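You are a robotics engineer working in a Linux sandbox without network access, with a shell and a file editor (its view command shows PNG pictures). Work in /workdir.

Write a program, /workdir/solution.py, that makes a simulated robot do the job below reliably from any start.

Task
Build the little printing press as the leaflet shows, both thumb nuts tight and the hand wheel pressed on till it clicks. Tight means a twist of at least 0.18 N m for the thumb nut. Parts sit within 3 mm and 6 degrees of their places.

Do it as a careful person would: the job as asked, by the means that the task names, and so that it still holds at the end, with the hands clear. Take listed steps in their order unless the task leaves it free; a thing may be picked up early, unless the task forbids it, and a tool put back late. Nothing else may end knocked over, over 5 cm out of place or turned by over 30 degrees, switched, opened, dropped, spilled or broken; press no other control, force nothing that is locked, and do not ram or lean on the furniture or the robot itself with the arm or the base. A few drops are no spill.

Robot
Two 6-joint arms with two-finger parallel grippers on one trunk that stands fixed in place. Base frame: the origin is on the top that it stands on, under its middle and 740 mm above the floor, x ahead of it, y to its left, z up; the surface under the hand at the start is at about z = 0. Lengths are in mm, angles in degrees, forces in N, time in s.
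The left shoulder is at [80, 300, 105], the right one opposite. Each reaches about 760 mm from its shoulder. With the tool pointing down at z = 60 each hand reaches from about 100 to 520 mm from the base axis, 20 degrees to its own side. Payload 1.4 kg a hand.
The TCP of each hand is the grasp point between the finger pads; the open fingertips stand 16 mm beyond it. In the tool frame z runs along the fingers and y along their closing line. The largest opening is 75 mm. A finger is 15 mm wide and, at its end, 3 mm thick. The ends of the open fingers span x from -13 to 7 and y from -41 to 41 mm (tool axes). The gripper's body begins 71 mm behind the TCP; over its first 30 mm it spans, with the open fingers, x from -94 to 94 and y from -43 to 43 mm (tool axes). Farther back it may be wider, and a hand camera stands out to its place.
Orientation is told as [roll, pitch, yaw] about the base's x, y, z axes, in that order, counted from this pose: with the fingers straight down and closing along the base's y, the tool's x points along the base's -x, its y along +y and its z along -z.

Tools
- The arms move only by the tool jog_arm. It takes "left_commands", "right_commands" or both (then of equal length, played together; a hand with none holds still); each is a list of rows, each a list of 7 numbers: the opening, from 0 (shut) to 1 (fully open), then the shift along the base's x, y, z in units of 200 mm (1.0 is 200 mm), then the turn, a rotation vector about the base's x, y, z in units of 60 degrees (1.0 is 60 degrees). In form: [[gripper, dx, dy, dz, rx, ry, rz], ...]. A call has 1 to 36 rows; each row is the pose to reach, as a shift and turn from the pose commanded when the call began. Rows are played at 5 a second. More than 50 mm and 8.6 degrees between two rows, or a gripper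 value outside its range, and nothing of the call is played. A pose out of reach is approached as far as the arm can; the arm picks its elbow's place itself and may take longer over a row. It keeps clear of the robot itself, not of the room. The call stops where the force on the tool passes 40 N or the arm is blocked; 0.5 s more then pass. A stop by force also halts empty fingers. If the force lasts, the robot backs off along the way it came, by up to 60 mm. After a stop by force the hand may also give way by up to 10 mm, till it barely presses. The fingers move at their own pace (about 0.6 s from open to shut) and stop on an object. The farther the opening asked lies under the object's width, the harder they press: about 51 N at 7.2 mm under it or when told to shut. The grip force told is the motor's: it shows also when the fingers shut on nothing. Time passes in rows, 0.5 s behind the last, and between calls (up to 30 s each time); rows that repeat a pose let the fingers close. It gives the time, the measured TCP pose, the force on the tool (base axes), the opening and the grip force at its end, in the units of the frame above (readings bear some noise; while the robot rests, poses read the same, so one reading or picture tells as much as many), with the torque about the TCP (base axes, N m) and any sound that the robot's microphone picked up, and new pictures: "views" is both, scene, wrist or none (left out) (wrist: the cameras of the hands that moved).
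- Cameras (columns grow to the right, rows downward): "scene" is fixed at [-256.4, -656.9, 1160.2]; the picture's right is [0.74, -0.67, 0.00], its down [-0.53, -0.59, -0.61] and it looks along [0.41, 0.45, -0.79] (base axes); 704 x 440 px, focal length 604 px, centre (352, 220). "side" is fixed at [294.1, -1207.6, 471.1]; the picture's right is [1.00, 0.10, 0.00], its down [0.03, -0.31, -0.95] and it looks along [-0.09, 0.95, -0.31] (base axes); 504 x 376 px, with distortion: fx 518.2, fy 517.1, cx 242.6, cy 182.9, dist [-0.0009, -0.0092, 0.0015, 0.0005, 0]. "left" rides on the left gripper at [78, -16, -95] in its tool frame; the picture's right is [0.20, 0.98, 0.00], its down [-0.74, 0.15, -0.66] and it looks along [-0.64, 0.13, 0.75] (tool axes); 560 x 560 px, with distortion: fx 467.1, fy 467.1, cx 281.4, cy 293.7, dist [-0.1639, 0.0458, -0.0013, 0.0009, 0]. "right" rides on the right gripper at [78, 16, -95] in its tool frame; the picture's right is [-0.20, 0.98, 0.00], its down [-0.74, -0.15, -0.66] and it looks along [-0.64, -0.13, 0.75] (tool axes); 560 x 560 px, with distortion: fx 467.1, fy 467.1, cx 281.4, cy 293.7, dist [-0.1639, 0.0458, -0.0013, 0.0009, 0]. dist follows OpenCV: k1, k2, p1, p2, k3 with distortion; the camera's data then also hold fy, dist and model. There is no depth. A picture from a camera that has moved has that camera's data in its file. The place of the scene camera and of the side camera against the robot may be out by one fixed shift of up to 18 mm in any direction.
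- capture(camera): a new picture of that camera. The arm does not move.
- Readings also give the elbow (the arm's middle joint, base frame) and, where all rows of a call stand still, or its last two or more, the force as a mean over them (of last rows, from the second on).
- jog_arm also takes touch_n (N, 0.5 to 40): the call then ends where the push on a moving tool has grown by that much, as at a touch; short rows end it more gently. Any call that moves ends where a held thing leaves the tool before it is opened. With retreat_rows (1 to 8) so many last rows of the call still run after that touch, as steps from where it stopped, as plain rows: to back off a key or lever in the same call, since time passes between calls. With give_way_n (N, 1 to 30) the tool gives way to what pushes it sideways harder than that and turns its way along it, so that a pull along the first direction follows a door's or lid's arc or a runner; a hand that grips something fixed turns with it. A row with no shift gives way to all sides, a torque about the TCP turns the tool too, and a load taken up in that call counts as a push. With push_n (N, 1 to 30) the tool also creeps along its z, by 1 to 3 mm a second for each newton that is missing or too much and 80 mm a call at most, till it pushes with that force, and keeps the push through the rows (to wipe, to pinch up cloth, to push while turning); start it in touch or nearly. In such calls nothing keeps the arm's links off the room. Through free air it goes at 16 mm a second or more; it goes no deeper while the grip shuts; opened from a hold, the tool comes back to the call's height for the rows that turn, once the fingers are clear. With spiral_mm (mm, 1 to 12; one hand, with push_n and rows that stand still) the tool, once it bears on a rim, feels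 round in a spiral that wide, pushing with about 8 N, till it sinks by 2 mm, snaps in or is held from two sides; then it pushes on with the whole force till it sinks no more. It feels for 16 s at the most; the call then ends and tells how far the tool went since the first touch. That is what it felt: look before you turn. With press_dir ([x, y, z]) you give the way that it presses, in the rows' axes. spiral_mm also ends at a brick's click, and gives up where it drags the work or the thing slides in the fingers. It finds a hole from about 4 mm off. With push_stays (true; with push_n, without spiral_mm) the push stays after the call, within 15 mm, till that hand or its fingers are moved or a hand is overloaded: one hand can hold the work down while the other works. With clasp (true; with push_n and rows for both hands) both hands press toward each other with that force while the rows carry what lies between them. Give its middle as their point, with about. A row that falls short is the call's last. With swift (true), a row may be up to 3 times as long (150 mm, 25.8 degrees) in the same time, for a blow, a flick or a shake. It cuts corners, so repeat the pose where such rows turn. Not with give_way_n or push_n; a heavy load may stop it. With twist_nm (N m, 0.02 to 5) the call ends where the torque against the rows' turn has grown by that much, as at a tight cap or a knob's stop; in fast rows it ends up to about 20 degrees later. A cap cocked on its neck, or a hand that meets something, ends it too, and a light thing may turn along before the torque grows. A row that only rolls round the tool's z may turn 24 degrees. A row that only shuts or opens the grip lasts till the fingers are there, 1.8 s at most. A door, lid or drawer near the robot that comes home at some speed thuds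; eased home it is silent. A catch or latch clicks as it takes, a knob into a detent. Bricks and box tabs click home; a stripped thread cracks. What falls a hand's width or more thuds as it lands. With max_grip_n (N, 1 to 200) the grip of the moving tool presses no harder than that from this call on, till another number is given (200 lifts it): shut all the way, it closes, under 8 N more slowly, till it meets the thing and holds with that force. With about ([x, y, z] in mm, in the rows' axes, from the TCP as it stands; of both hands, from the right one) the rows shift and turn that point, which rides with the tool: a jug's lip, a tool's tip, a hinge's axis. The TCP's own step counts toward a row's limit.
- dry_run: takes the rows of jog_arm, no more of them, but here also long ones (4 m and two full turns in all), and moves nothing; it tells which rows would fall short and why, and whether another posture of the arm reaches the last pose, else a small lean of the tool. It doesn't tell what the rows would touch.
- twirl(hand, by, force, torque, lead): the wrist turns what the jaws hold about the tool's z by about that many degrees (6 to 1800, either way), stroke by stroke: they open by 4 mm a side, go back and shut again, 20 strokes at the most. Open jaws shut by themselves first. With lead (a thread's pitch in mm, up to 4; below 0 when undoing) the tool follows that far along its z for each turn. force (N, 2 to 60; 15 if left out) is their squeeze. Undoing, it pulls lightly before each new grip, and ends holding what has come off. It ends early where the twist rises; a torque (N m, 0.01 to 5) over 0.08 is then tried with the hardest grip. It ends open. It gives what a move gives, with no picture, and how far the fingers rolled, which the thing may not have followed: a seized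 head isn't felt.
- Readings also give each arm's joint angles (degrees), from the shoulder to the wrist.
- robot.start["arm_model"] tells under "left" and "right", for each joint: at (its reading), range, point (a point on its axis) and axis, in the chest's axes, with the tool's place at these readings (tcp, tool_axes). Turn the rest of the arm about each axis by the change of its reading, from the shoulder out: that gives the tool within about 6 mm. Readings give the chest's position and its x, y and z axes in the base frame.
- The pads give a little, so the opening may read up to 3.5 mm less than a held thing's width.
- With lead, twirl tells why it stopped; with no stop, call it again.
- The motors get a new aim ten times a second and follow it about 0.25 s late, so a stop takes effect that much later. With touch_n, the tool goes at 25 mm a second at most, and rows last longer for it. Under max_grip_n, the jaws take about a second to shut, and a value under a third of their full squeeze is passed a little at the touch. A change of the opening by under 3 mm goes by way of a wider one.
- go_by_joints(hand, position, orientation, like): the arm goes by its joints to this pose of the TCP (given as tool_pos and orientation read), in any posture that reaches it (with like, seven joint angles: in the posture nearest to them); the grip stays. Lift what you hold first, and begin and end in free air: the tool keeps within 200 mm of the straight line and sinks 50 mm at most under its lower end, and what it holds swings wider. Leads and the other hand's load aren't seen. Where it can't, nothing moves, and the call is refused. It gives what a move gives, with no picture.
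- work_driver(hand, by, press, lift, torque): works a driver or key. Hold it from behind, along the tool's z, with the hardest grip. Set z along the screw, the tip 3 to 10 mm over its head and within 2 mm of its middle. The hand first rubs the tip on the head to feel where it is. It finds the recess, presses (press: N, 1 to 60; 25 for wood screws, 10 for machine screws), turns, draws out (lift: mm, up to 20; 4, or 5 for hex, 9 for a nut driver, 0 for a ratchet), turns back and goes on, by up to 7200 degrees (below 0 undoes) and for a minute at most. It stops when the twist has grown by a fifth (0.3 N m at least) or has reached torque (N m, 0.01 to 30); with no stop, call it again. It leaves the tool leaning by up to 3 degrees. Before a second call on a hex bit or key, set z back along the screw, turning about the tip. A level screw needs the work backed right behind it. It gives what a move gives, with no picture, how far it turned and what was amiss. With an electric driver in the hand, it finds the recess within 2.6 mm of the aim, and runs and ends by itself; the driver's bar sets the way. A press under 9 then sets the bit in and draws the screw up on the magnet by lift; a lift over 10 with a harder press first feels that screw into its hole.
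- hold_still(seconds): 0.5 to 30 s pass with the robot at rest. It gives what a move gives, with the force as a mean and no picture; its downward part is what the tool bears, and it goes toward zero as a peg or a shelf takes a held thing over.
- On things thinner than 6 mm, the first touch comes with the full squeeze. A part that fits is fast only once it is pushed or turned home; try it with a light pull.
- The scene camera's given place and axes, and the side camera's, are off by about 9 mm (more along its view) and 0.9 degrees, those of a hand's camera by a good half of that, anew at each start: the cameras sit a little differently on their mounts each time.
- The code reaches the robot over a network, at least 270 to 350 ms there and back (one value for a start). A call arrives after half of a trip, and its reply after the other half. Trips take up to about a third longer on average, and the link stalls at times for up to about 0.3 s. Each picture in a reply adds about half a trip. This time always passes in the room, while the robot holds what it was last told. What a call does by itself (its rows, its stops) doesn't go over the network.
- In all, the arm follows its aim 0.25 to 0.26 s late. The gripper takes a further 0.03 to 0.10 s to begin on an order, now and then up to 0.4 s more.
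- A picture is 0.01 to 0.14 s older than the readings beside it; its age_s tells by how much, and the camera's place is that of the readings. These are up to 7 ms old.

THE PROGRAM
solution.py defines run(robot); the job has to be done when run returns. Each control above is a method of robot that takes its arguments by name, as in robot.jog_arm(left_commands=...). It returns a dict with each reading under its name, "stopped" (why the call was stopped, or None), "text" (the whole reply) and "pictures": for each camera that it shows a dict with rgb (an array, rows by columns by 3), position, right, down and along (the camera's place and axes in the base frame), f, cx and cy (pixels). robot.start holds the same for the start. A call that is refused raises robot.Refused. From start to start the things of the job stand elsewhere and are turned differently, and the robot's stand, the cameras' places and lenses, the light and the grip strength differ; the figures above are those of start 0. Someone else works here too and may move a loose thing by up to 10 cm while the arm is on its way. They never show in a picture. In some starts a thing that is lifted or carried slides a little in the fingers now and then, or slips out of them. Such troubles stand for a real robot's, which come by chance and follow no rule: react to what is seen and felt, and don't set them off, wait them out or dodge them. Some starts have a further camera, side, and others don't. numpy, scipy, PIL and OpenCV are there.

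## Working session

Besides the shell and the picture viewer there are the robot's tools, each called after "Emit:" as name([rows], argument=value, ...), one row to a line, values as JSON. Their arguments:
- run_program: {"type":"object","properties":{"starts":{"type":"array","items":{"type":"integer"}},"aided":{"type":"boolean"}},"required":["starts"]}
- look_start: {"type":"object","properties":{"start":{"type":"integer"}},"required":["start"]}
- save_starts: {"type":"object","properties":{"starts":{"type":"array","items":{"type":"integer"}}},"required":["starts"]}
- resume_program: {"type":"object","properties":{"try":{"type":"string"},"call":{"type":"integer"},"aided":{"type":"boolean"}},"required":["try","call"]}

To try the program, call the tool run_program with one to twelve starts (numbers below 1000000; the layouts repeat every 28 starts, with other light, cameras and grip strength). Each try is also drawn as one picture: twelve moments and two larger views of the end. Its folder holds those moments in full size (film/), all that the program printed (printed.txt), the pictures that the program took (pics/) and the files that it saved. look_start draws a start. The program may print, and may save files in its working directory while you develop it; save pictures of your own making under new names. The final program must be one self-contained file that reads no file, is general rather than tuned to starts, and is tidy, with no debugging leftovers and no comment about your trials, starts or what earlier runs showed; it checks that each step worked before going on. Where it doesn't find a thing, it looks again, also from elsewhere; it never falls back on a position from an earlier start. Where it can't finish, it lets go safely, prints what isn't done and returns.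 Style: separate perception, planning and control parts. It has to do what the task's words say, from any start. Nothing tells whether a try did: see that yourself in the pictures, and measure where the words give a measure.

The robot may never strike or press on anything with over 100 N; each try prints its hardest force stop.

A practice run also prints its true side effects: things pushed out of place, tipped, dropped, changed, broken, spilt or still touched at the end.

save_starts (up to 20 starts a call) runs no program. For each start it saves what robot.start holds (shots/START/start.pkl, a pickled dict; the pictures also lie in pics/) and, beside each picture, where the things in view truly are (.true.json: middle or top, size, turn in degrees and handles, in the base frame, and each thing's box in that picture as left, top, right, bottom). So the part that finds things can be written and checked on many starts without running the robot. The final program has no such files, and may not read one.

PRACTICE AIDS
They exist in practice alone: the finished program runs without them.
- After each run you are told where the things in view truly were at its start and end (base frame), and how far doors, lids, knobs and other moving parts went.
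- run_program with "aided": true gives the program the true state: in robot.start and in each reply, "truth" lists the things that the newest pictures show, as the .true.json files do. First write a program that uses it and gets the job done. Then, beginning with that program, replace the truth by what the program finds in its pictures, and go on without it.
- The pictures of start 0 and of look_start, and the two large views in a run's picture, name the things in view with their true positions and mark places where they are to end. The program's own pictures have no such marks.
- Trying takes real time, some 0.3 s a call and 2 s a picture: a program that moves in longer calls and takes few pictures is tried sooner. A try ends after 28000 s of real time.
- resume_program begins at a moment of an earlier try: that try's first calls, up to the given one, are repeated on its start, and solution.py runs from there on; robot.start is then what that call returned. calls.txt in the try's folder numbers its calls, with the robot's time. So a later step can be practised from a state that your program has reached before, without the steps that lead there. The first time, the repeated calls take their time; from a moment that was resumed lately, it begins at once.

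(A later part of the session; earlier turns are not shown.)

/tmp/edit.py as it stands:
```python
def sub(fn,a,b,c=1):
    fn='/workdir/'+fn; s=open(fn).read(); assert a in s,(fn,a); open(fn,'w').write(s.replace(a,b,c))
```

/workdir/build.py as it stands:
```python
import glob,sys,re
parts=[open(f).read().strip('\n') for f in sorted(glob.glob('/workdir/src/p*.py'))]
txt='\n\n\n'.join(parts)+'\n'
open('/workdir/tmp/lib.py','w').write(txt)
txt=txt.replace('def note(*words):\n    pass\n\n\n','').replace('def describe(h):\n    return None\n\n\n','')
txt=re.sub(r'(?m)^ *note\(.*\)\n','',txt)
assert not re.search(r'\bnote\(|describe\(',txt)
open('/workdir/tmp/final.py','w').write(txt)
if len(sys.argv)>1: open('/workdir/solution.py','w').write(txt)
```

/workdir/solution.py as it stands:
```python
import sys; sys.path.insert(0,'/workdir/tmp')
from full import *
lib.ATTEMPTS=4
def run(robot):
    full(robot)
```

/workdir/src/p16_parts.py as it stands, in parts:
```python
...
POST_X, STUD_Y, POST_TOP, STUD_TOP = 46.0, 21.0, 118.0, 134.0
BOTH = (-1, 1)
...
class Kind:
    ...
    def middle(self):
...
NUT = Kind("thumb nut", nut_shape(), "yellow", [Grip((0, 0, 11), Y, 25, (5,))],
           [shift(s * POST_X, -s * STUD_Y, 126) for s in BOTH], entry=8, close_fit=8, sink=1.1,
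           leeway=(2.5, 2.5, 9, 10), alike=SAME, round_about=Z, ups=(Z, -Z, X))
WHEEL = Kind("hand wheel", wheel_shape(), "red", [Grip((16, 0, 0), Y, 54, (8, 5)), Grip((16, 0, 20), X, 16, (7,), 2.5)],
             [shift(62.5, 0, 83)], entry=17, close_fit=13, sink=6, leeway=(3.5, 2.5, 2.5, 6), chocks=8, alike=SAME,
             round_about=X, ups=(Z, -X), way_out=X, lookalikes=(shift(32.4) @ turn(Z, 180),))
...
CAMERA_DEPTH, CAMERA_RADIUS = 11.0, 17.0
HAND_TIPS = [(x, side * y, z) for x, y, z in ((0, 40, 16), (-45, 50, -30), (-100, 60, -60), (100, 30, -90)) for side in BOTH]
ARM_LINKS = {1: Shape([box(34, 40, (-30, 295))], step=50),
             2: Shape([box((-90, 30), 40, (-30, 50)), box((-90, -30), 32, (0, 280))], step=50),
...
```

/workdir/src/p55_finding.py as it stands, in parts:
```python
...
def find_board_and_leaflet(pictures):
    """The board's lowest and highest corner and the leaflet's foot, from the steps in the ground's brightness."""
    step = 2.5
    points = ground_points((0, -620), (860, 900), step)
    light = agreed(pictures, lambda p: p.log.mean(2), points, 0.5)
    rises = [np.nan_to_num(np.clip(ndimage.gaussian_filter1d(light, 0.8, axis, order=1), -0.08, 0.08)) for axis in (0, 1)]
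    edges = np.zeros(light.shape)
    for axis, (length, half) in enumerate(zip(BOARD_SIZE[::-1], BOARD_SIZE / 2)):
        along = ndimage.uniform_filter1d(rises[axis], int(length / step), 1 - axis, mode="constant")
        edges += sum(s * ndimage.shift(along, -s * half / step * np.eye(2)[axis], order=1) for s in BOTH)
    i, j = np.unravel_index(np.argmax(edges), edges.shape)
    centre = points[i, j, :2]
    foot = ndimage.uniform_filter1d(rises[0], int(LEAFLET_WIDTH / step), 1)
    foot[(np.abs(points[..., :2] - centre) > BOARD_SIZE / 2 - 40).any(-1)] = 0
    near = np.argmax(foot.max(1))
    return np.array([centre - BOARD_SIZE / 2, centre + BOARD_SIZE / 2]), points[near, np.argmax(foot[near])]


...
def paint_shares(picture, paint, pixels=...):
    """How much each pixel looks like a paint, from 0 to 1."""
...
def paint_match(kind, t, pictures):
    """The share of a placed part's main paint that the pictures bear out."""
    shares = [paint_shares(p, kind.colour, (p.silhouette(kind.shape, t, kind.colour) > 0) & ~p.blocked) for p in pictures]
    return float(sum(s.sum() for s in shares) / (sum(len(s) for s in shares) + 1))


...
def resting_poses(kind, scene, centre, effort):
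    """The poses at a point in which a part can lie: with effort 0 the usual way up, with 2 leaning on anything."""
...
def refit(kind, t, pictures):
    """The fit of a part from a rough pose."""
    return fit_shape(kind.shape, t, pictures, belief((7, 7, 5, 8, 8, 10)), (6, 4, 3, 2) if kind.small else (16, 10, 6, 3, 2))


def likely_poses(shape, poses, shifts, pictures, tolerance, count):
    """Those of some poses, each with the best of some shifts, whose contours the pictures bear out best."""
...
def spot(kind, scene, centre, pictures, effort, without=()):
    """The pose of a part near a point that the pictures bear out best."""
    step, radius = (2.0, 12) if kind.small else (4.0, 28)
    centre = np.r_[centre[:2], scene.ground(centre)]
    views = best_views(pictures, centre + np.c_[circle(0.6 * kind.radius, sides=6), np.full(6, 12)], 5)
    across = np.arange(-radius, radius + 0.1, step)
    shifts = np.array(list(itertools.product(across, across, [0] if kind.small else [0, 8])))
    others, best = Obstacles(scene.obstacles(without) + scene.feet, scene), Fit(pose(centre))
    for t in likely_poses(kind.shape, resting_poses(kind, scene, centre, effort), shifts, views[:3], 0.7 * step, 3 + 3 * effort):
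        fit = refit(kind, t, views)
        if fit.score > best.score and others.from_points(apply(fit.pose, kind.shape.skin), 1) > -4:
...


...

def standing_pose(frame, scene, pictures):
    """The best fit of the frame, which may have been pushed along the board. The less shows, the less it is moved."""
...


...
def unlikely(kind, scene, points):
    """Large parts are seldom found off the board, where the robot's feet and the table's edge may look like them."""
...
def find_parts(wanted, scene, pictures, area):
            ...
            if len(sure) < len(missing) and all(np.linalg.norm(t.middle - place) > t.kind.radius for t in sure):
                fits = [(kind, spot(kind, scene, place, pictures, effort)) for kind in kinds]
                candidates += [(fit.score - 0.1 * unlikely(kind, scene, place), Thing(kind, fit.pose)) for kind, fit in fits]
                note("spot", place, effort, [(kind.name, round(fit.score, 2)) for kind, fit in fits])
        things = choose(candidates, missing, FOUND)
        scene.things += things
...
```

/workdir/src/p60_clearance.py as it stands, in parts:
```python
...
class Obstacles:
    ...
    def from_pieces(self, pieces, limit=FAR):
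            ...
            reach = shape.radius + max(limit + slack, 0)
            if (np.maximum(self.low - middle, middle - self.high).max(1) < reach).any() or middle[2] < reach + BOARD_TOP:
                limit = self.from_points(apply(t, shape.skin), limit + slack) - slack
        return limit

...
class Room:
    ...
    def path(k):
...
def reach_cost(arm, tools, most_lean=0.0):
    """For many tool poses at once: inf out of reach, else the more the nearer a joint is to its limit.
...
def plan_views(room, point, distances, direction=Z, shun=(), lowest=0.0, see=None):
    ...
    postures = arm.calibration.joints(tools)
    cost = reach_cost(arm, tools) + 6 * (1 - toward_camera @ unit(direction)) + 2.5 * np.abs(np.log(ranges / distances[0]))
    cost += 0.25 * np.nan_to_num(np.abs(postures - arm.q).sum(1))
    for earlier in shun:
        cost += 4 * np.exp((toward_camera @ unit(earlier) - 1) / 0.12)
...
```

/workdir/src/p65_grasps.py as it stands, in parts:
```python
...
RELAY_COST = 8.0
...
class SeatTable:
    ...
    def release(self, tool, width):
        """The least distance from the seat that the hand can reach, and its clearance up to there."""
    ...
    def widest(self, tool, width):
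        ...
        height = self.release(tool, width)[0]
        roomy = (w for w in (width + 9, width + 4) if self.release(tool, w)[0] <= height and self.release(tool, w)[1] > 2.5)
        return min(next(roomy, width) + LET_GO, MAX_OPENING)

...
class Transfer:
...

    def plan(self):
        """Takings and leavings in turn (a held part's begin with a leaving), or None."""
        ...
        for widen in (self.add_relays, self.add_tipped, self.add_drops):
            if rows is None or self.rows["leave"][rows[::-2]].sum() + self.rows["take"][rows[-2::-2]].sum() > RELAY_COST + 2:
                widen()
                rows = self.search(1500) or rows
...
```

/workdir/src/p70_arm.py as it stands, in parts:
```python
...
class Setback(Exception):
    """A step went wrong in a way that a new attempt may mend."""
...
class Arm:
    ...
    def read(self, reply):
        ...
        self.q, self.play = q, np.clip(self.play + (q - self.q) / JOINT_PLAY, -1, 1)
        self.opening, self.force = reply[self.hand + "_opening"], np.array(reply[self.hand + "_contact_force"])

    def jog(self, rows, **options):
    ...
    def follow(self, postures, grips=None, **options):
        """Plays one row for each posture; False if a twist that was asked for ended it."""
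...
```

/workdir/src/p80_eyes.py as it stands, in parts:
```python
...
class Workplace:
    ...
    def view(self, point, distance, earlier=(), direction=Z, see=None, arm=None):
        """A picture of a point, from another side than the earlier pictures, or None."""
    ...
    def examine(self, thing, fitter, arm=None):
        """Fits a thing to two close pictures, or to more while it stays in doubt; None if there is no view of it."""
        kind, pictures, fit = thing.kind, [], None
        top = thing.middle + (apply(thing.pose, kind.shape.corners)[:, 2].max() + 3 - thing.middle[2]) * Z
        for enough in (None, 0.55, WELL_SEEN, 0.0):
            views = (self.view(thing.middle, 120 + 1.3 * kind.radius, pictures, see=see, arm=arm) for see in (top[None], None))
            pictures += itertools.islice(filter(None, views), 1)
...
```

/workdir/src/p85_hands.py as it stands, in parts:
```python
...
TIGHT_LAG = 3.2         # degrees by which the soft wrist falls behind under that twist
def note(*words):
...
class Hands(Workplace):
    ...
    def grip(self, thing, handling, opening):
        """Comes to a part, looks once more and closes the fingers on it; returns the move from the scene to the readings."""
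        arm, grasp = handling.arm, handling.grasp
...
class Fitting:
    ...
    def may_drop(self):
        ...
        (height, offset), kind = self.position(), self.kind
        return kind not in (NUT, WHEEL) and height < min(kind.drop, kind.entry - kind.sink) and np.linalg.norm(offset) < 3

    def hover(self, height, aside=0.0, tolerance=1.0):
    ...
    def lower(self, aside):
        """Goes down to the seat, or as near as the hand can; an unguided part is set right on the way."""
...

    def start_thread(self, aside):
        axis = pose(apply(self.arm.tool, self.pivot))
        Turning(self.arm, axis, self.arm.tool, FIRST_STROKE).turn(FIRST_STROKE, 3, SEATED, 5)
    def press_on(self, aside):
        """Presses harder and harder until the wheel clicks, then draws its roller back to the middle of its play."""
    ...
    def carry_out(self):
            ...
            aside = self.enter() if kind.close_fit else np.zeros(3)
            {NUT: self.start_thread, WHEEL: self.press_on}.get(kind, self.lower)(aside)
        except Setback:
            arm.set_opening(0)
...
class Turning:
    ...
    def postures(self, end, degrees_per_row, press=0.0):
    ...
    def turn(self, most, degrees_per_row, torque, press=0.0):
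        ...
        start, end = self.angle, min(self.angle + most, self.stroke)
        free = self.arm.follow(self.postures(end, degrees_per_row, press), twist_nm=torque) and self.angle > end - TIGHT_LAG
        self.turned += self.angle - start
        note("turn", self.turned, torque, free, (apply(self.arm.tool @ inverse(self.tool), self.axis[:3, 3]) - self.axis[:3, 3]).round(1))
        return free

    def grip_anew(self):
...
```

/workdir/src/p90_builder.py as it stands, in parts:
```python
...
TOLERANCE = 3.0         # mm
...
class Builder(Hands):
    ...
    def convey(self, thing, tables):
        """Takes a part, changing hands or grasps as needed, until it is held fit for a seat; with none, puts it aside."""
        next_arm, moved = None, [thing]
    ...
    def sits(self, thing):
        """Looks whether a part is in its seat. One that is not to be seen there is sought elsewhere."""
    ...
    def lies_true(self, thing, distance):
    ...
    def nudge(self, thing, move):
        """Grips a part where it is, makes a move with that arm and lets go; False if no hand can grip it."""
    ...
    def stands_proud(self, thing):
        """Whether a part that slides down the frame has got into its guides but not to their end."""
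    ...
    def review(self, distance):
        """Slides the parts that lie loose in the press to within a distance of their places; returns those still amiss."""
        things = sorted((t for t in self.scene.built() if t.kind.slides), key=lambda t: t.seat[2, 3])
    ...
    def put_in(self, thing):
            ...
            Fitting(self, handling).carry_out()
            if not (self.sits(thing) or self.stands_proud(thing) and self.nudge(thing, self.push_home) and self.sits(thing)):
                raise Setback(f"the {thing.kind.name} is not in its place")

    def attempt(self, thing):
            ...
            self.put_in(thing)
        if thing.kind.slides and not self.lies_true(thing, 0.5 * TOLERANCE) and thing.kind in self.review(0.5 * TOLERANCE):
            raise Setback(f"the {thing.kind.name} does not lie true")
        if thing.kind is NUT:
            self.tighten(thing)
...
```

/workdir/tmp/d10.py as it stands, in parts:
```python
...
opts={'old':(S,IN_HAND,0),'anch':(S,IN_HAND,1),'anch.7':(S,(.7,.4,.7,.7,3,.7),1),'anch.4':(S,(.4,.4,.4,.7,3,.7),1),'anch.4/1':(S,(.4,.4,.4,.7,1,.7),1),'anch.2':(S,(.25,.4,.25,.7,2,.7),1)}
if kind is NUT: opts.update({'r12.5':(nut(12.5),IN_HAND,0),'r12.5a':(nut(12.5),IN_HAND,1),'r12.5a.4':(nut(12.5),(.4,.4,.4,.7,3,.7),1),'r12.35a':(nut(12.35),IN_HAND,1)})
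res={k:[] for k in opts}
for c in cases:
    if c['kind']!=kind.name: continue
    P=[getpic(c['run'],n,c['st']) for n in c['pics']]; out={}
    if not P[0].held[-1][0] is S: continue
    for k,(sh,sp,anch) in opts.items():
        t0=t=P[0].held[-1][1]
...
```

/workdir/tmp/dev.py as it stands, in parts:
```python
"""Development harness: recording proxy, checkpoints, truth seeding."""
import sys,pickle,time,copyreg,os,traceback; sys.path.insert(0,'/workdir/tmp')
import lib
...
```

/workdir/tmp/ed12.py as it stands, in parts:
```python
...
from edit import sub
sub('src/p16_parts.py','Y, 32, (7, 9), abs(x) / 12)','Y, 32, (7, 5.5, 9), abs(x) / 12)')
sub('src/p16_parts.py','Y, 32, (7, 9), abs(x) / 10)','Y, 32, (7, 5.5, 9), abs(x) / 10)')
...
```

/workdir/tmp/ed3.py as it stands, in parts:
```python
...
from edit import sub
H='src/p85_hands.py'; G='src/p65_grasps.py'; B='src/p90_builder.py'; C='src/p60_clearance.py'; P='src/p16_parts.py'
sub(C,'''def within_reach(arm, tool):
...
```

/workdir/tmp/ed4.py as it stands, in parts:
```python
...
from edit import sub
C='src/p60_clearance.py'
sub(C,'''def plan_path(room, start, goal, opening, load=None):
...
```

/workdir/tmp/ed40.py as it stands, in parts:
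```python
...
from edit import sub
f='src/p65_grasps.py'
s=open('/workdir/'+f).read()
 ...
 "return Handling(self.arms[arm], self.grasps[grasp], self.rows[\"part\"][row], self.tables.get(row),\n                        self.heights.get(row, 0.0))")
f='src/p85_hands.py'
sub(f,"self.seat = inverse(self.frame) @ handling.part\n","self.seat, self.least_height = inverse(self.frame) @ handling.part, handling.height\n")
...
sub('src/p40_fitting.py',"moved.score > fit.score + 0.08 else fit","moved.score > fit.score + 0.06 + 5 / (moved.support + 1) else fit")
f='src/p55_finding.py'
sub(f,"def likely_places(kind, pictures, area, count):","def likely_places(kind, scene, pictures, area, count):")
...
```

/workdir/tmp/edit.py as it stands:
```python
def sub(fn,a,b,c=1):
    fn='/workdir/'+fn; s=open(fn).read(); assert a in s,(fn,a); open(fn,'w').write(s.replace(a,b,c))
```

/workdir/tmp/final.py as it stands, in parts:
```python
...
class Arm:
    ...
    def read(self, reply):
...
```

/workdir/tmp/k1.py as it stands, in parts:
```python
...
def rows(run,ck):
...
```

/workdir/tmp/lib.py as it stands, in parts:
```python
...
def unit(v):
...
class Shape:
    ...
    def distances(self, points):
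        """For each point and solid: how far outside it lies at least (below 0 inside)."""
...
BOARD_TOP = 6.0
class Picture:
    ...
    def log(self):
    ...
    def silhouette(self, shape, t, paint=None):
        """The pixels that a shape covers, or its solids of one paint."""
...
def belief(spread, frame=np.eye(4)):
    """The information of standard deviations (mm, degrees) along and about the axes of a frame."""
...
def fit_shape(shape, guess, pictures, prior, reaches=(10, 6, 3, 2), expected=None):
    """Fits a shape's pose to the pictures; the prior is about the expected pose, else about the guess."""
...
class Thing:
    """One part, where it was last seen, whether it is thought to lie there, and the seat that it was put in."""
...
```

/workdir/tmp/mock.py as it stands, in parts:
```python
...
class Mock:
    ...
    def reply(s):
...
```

```bash
cd /workdir; export OMP_NUM_THREADS=1; grep -n "STUD_TOP" src/*.py; grep -rn "\.force\b" tmp/dev.py tmp/full.py tmp/mock*.py tmp/tru.py | head -3; cat > tmp/ed41.py <<'E'
import sys; sys.path.insert(0,'/workdir/tmp')
from edit import sub
import re
f='src/p16_parts.py'
sub(f,"HAND_TIPS = [(x, side * y, z) for x, y, z in ((0, 40, 16), (-45, 50, -30), (-100, 60, -60), (100, 30, -90)) for side in BOTH]",
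"HAND_TIPS = [(x, side * y, z) for x, y, z in ((0, 40, 16), (-45, 50, -30), (-100, 60, -60), (100, 30, -90))\n             for side in BOTH]")
f='src/p55_finding.py'
sub(f,"""    rises = [np.nan_to_num(np.clip(ndimage.gaussian_filter1d(light, 0.8, axis, order=1), -0.08, 0.08)) for axis in (0, 1)]
""","""    rises = [ndimage.gaussian_filter1d(light, 0.8, axis, order=1) for axis in (0, 1)]
    rises = np.nan_to_num(np.clip(rises, -0.08, 0.08))
""")
sub(f,"""    shares = [paint_shares(p, kind.colour, (p.silhouette(kind.shape, t, kind.colour) > 0) & ~p.blocked) for p in pictures]
""","""    shares = [paint_shares(p, kind.colour, (p.silhouette(kind.shape, t, kind.colour) > 0) & ~p.blocked)
              for p in pictures]
""")
sub(f,"""    return fit_shape(kind.shape, t, pictures, belief((7, 7, 5, 8, 8, 10)), (6, 4, 3, 2) if kind.small else (16, 10, 6, 3, 2))
""","""    reaches = (6, 4, 3, 2) if kind.small else (16, 10, 6, 3, 2)
    return fit_shape(kind.shape, t, pictures, belief((7, 7, 5, 8, 8, 10)), reaches)
""")
sub(f,"""    for t in likely_poses(kind.shape, resting_poses(kind, scene, centre, effort), shifts, views[:3], 0.7 * step, 3 + 3 * effort):
""","""    poses = resting_poses(kind, scene, centre, effort)
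    for t in likely_poses(kind.shape, poses, shifts, views[:3], 0.7 * step, 3 + 3 * effort):
""")
sub(f,"""                fits = [(kind, spot(kind, scene, place, pictures, effort)) for kind in kinds]
                candidates += [(fit.score - 0.1 * unlikely(kind, scene, place), Thing(kind, fit.pose)) for kind, fit in fits]
                note("spot", place, effort, [(kind.name, round(fit.score, 2)) for kind, fit in fits])
""","""                for kind in kinds:
                    fit = spot(kind, scene, place, pictures, effort)
                    candidates.append((fit.score - 0.1 * unlikely(kind, scene, place), Thing(kind, fit.pose)))
                    note("spot", place, effort, kind.name, fit.score)
""")
f='src/p60_clearance.py'
sub(f,"""            if (np.maximum(self.low - middle, middle - self.high).max(1) < reach).any() or middle[2] < reach + BOARD_TOP:
""","""            near = np.maximum(self.low - middle, middle - self.high).max(1) < reach
            if near.any() or middle[2] < reach + BOARD_TOP:
""")
sub(f,"""    cost = reach_cost(arm, tools) + 6 * (1 - toward_camera @ unit(direction)) + 2.5 * np.abs(np.log(ranges / distances[0]))
    cost += 0.25 * np.nan_to_num(np.abs(postures - arm.q).sum(1))
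""","""    cost = reach_cost(arm, tools) + 6 * (1 - toward_camera @ unit(direction))
    cost += 2.5 * np.abs(np.log(ranges / distances[0])) + 0.25 * np.nan_to_num(np.abs(postures - arm.q).sum(1))
""")
f='src/p65_grasps.py'
sub(f,"""        roomy = (w for w in (width + 9, width + 4) if self.release(tool, w)[0] <= height and self.release(tool, w)[1] > 2.5)
""","""        options = ((w, *self.release(tool, w)) for w in (width + 9, width + 4))
        roomy = (w for w, least, clearance in options if least <= height and clearance > 2.5)
""")
sub(f,"""            if rows is None or self.rows["leave"][rows[::-2]].sum() + self.rows["take"][rows[-2::-2]].sum() > RELAY_COST + 2:
""","""            if rows is None or self.total(rows) > RELAY_COST + 2:
""")
sub(f,"""    def plan(self):""","""    def total(self, rows):
        return self.rows["leave"][rows[::-2]].sum() + self.rows["take"][rows[-2::-2]].sum()

    def plan(self):""")
f='src/p70_arm.py'
sub(f,"""        self.opening, self.force = reply[self.hand + "_opening"], np.array(reply[self.hand + "_contact_force"])
""","""        self.opening = reply[self.hand + "_opening"]
""")
f='src/p80_eyes.py'
sub(f,"""        kind, pictures, fit = thing.kind, [], None
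""","""        kind, pictures, fit, distance = thing.kind, [], None, 120 + 1.3 * thing.kind.radius
""")
sub(f,"self.view(thing.middle, 120 + 1.3 * kind.radius, pictures,","self.view(thing.middle, distance, pictures,")
f='src/p85_hands.py'
sub(f,"Comes to a part, looks once more and closes the fingers on it; returns the move from the scene to the readings.","Comes to a part, looks once more and grips it; returns the move from the scene to the readings.")
sub(f,"""        return kind not in (NUT, WHEEL) and height < min(kind.drop, kind.entry - kind.sink) and np.linalg.norm(offset) < 3
""","""        deep = height < min(kind.drop, kind.entry - kind.sink)
        return kind not in (NUT, WHEEL) and deep and np.linalg.norm(offset) < 3
""")
sub(f,"""        free = self.arm.follow(self.postures(end, degrees_per_row, press), twist_nm=torque) and self.angle > end - TIGHT_LAG
        self.turned += self.angle - start
""","""        played = self.arm.follow(self.postures(end, degrees_per_row, press), twist_nm=torque)
        self.turned += self.angle - start
""")
sub(f,"""note("turn", self.turned, torque, free,""","""note("turn", self.turned, torque, played and self.angle > end - TIGHT_LAG,""")
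sub(f,"        return free\n","        return played and self.angle > end - TIGHT_LAG\n")
sub(f,"    def start_thread(self, aside):\n","    def start_thread(self):\n")
sub(f,"""            {NUT: self.start_thread, WHEEL: self.press_on}.get(kind, self.lower)(aside)
""","""            if kind is NUT:
                self.start_thread()
            elif kind is WHEEL:
                self.press_on(aside)
            else:
                self.lower(aside)
""")
f='src/p90_builder.py'
sub(f,"Takes a part, changing hands or grasps as needed, until it is held fit for a seat; with none, puts it aside.","Takes a part, changing hands or grasps until it is held fit for a seat; with no seats, puts it aside.")
sub(f,"Slides the parts that lie loose in the press to within a distance of their places; returns those still amiss.","Slides the loose parts in the press to within a distance of their places; returns those still amiss.")
sub(f,"""            if not (self.sits(thing) or self.stands_proud(thing) and self.nudge(thing, self.push_home) and self.sits(thing)):
                raise""","""            if self.sits(thing):
                return
            if not (self.stands_proud(thing) and self.nudge(thing, self.push_home) and self.sits(thing)):
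                raise""")
sub(f,"""        if thing.kind.slides and not self.lies_true(thing, 0.5 * TOLERANCE) and thing.kind in self.review(0.5 * TOLERANCE):
            raise Setback(f"the {thing.kind.name} does not lie true")
""","""        if thing.kind.slides and not self.lies_true(thing, 0.5 * TOLERANCE):
            if thing.kind in self.review(0.5 * TOLERANCE):
                raise Setback(f"the {thing.kind.name} does not lie true")
""")
f='src/p55_finding.py'
sub(f,"def standing_pose(frame, scene, pictures):","def standing_pose(frame, _scene, pictures):")
E
python3 tmp/ed41.py; sed -n 1,12p src/p16_parts.py
```

```text
src/p16_parts.py:6:POST_X, STUD_Y, POST_TOP, STUD_TOP = 46.0, 21.0, 118.0, 134.0
# =============================================================================
# The parts of the press, and the robot's own body
# =============================================================================
# The frame's x runs along the rollers, toward the hand wheel; its name plate faces -y.

POST_X, STUD_Y, POST_TOP, STUD_TOP = 46.0, 21.0, 118.0, 134.0
BOTH = (-1, 1)
SAME = (np.eye(4),)
HALF_TURN = (np.eye(4), turn(Z, 180))


@dataclass
```

```bash
cd /workdir; export OMP_NUM_THREADS=1; python3 - <<'E'
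import sys; sys.path.insert(0,'/workdir/tmp')
from edit import sub
sub('src/p16_parts.py',"POST_X, STUD_Y, POST_TOP, STUD_TOP = 46.0, 21.0, 118.0, 134.0","POST_X, STUD_Y, POST_TOP = 46.0, 21.0, 118.0")
E
python3 build.py; python3 tmp/lint.py | grep -v "top [a-z]*$"; cat tmp/t16.out; timeout 560 python3 tmp/mock1.py 5 2>&1 | tail -5; cat tmp/t16.out; tail -3 /tmp/*/dev.txt 2>/dev/null | cut -c1-200
```

```text
unused top ['run']
twice []
unused attrs set()
unused local standing_pose {'_scene'}
3265 lines; long: []
  2 L2 r297 b4 rel-6 J4 -7 -2: STROKES
 14 L14 r351 b-14 rel98 J4 -7 -3: bridg:CHAIN
[590 221/340s] PRINT The press is built.
  2 L2 r297 b4 rel-6 J4 -7 -2: STROKES
 14 L14 r351 b-14 rel98 J4 -7 -3: bridg:CHAIN
 45 L17 r291 b-23 rel-79 J4 2 1: white:TAKE
 47 L19 r390 b-35 rel-51 J4 -6 -3: nudge-felt
```

```bash
cd /workdir; export OMP_NUM_THREADS=1; python3 build.py x; grep -n "^ *#" solution.py | grep -v "====" | cut -c1-160; grep -n "  # " solution.py | cut -c1-170; for i in $(seq 50); do grep -q done tmp/t16.out && break; sleep 10; done; cat tmp/t16.out
```

```text
22:# Geometry
117:# Kinematics
203:# Solid models
317:# The parts of the press, and the robot's own body
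319:# The frame's x runs along the rollers, toward the hand wheel; its name plate faces -y.
536:# The robot itself keeps a hand out of these spaces around its own arm.
560:# PERCEPTION: pictures and the grid of the work board
766:# PERCEPTION: what an arm's readings mean in the world
768:# The world frame lies along the board's grid, near the base frame, with z = 0 on the table.
932:# PERCEPTION: fitting solid models to the edges in pictures
1052:# PERCEPTION: the scene
1148:# PERCEPTION: finding the board, the leaflet and the parts
1158:# How far (mm, degrees) a held part, or the frame, may be from where it is thought to be.
1522:# PLANNING: clearance, paths and viewpoints
1844:# PLANNING: grasps, and the way of a part from where it lies to its seat
2256:# CONTROL: one arm
2496:# CONTROL: going about and looking
2679:# CONTROL: taking, leaving and fitting parts
3096:# CONTROL: the steps of the leaflet
131:STIFFNESS = np.array([80, 80, 80, 10, 10, 10.0])     # of the joints, in N m per radian
350:    entry: float = 0.0              # distance from the seat at which it first has to be in line
351:    close_fit: float = None         # distance from the seat at which the close fit begins
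352:    sink: float = 3.0               # how far it sinks into the close fit before it surely is in
353:    drop: float = 4.0               # distance from the seat at which it may be let go
354:    guided: bool = True             # whether the frame leads it all the way to its seat
355:    leeway: tuple = (2, 2, 2, 4)    # how far from its seat it may be found along x, y and z, and at what angle
356:    slides: bool = False            # whether it lies loose in its seat, so that it can be slid into place
357:    lies_on: "Kind" = None          # the flat part that bears it there
358:    chocks: float = 0.0             # room for what keeps it from rolling where it is first found
359:    alike: tuple = HALF_TURN        # turns that leave it as it is
361:    ups: tuple = (Z,)               # its axes that can point up when it rests, the usual one first
363:    marks: float = 0.0              # how far to either side of its middle it stands out most
364:    lookalikes: tuple = ()          # moves that leave it nearly as it is
580:        self.grey = np.zeros(3)         # the log colour that the board has for this camera
772:SLACK_TORQUES = np.array([1, 0.5, 0.8, 0.17, 0.15, 1])      # N m: the loads that take up the gears' slack
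1073:        self.rests, self.wood = [], np.zeros((0, 2))     # where parts lay on strips, and where bare strips show
1156:FOUND, WELL_SEEN, SURELY_FOUND = 0.4, 0.42, 0.6     # scores of fits
1157:ENOUGH_OF_FRAME, MUCH_OF_FRAME = 60, 150            # outline points
1527:ARM_GUARD = 34.0        # the robot itself keeps its arms this far apart
1528:OWN_ARM_SCALE = 2.5     # how much more a distance from the own arm counts, being known exactly
1848:LET_GO = 5.0            # how much the fingers open to let go
1849:HOVER = 6.0             # distance before the close fit at which a part is lined up
1850:APPROACH = 19.0         # height over that place at which the way to a seat begins
1851:BACK_OFF = 40.0         # length of the straight way to a grasp
1852:FIRST_STROKE = 40.0     # degrees that a nut is turned before it is first let go
1855:FALL = 6.0              # how far a part may fall where the fingertips reach below it
1856:MOST_LEAN = 5.0         # degrees by which a part may lean where it enters the frame
1860:HEAD_START = 1.6        # by how much a handling that has been checked is preferred
2363:                self.rest = self.sent = self.q      # after a stop the robot commands about the pose that it measures
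2682:TAP_FORCE = 2.2         # N
2683:SEATING_FORCE = 2.5     # N
2686:MOST_PRESS = 14.0       # N
2687:TRIAL_PULL = 26.0       # how far the soft arm draws at a part to find out whether it is fast
2688:ROLLER_PLAY = 2.3       # how far the hand goes from the end of the upper roller's play to its middle
2689:SEATED = 0.18           # N m: the twist that shows a nut to have reached the bridge
2690:TIGHT = 0.35            # N m: the twist that it is drawn to, well above the 0.18 asked for
2691:TIGHT_LAG = 3.2         # degrees by which the soft wrist falls behind under that twist
3101:TOLERANCE = 3.0         # mm
3102:TROUBLES = (Setback, ValueError)    # a fit that breaks down numerically raises the latter
3158:            return True     # no camera can show it, so what was felt in fitting it has to do
  2 L2 r297 b4 rel-6 J4 -7 -2: STROKES
 14 L14 r351 b-14 rel98 J4 -7 -3: bridg:CHAIN
 45 L17 r291 b-23 rel-79 J4 2 1: white:TAKE
 47 L19 r390 b-35 rel-51 J4 -6 -3: nudge-felt
 72 L16 r150 b-44 rel-136 J4 -5 1: brass:CHAIN STROKES hand :SEAT
done
```

```bash
cd /workdir && ls && wc -l solution.py && python3 -c "import ast;ast.parse(open('solution.py').read())" && head -40 solution.py && cmp solution.py tmp/final.py && echo same
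```

```text
build.py
pics
runs
shots
solution.py
src
start0
tmp
3264 solution.py
"""Builds the little printing press with a two-armed robot.

The file has three parts. PERCEPTION places each hand camera against the grid of
the work board and fits solid models of the parts to the pictures. PLANNING
chooses grasps, viewpoints and paths. CONTROL moves the arms and carries out the
leaflet's steps, checking each one. Lengths are in mm; poses are 4 x 4 matrices.
"""
import itertools
from collections import Counter
from contextlib import contextmanager, suppress
from copy import copy
from dataclasses import dataclass, field, replace
from functools import cached_property, lru_cache

import cv2
import numpy as np
from scipy import ndimage
from scipy.spatial import ConvexHull, cKDTree
from scipy.spatial.transform import Rotation

# =============================================================================
# Geometry
# =============================================================================

X, Y, Z = np.eye(3)


def unit(v):
    v = np.asarray(v, float)
    return v / np.maximum(np.linalg.norm(v, axis=-1, keepdims=True), 1e-12)


def exp_so3(v):
    return cv2.Rodrigues(np.asarray(v, float))[0]


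def log_so3(r):
    return Rotation.from_matrix(r).as_rotvec()


same
```

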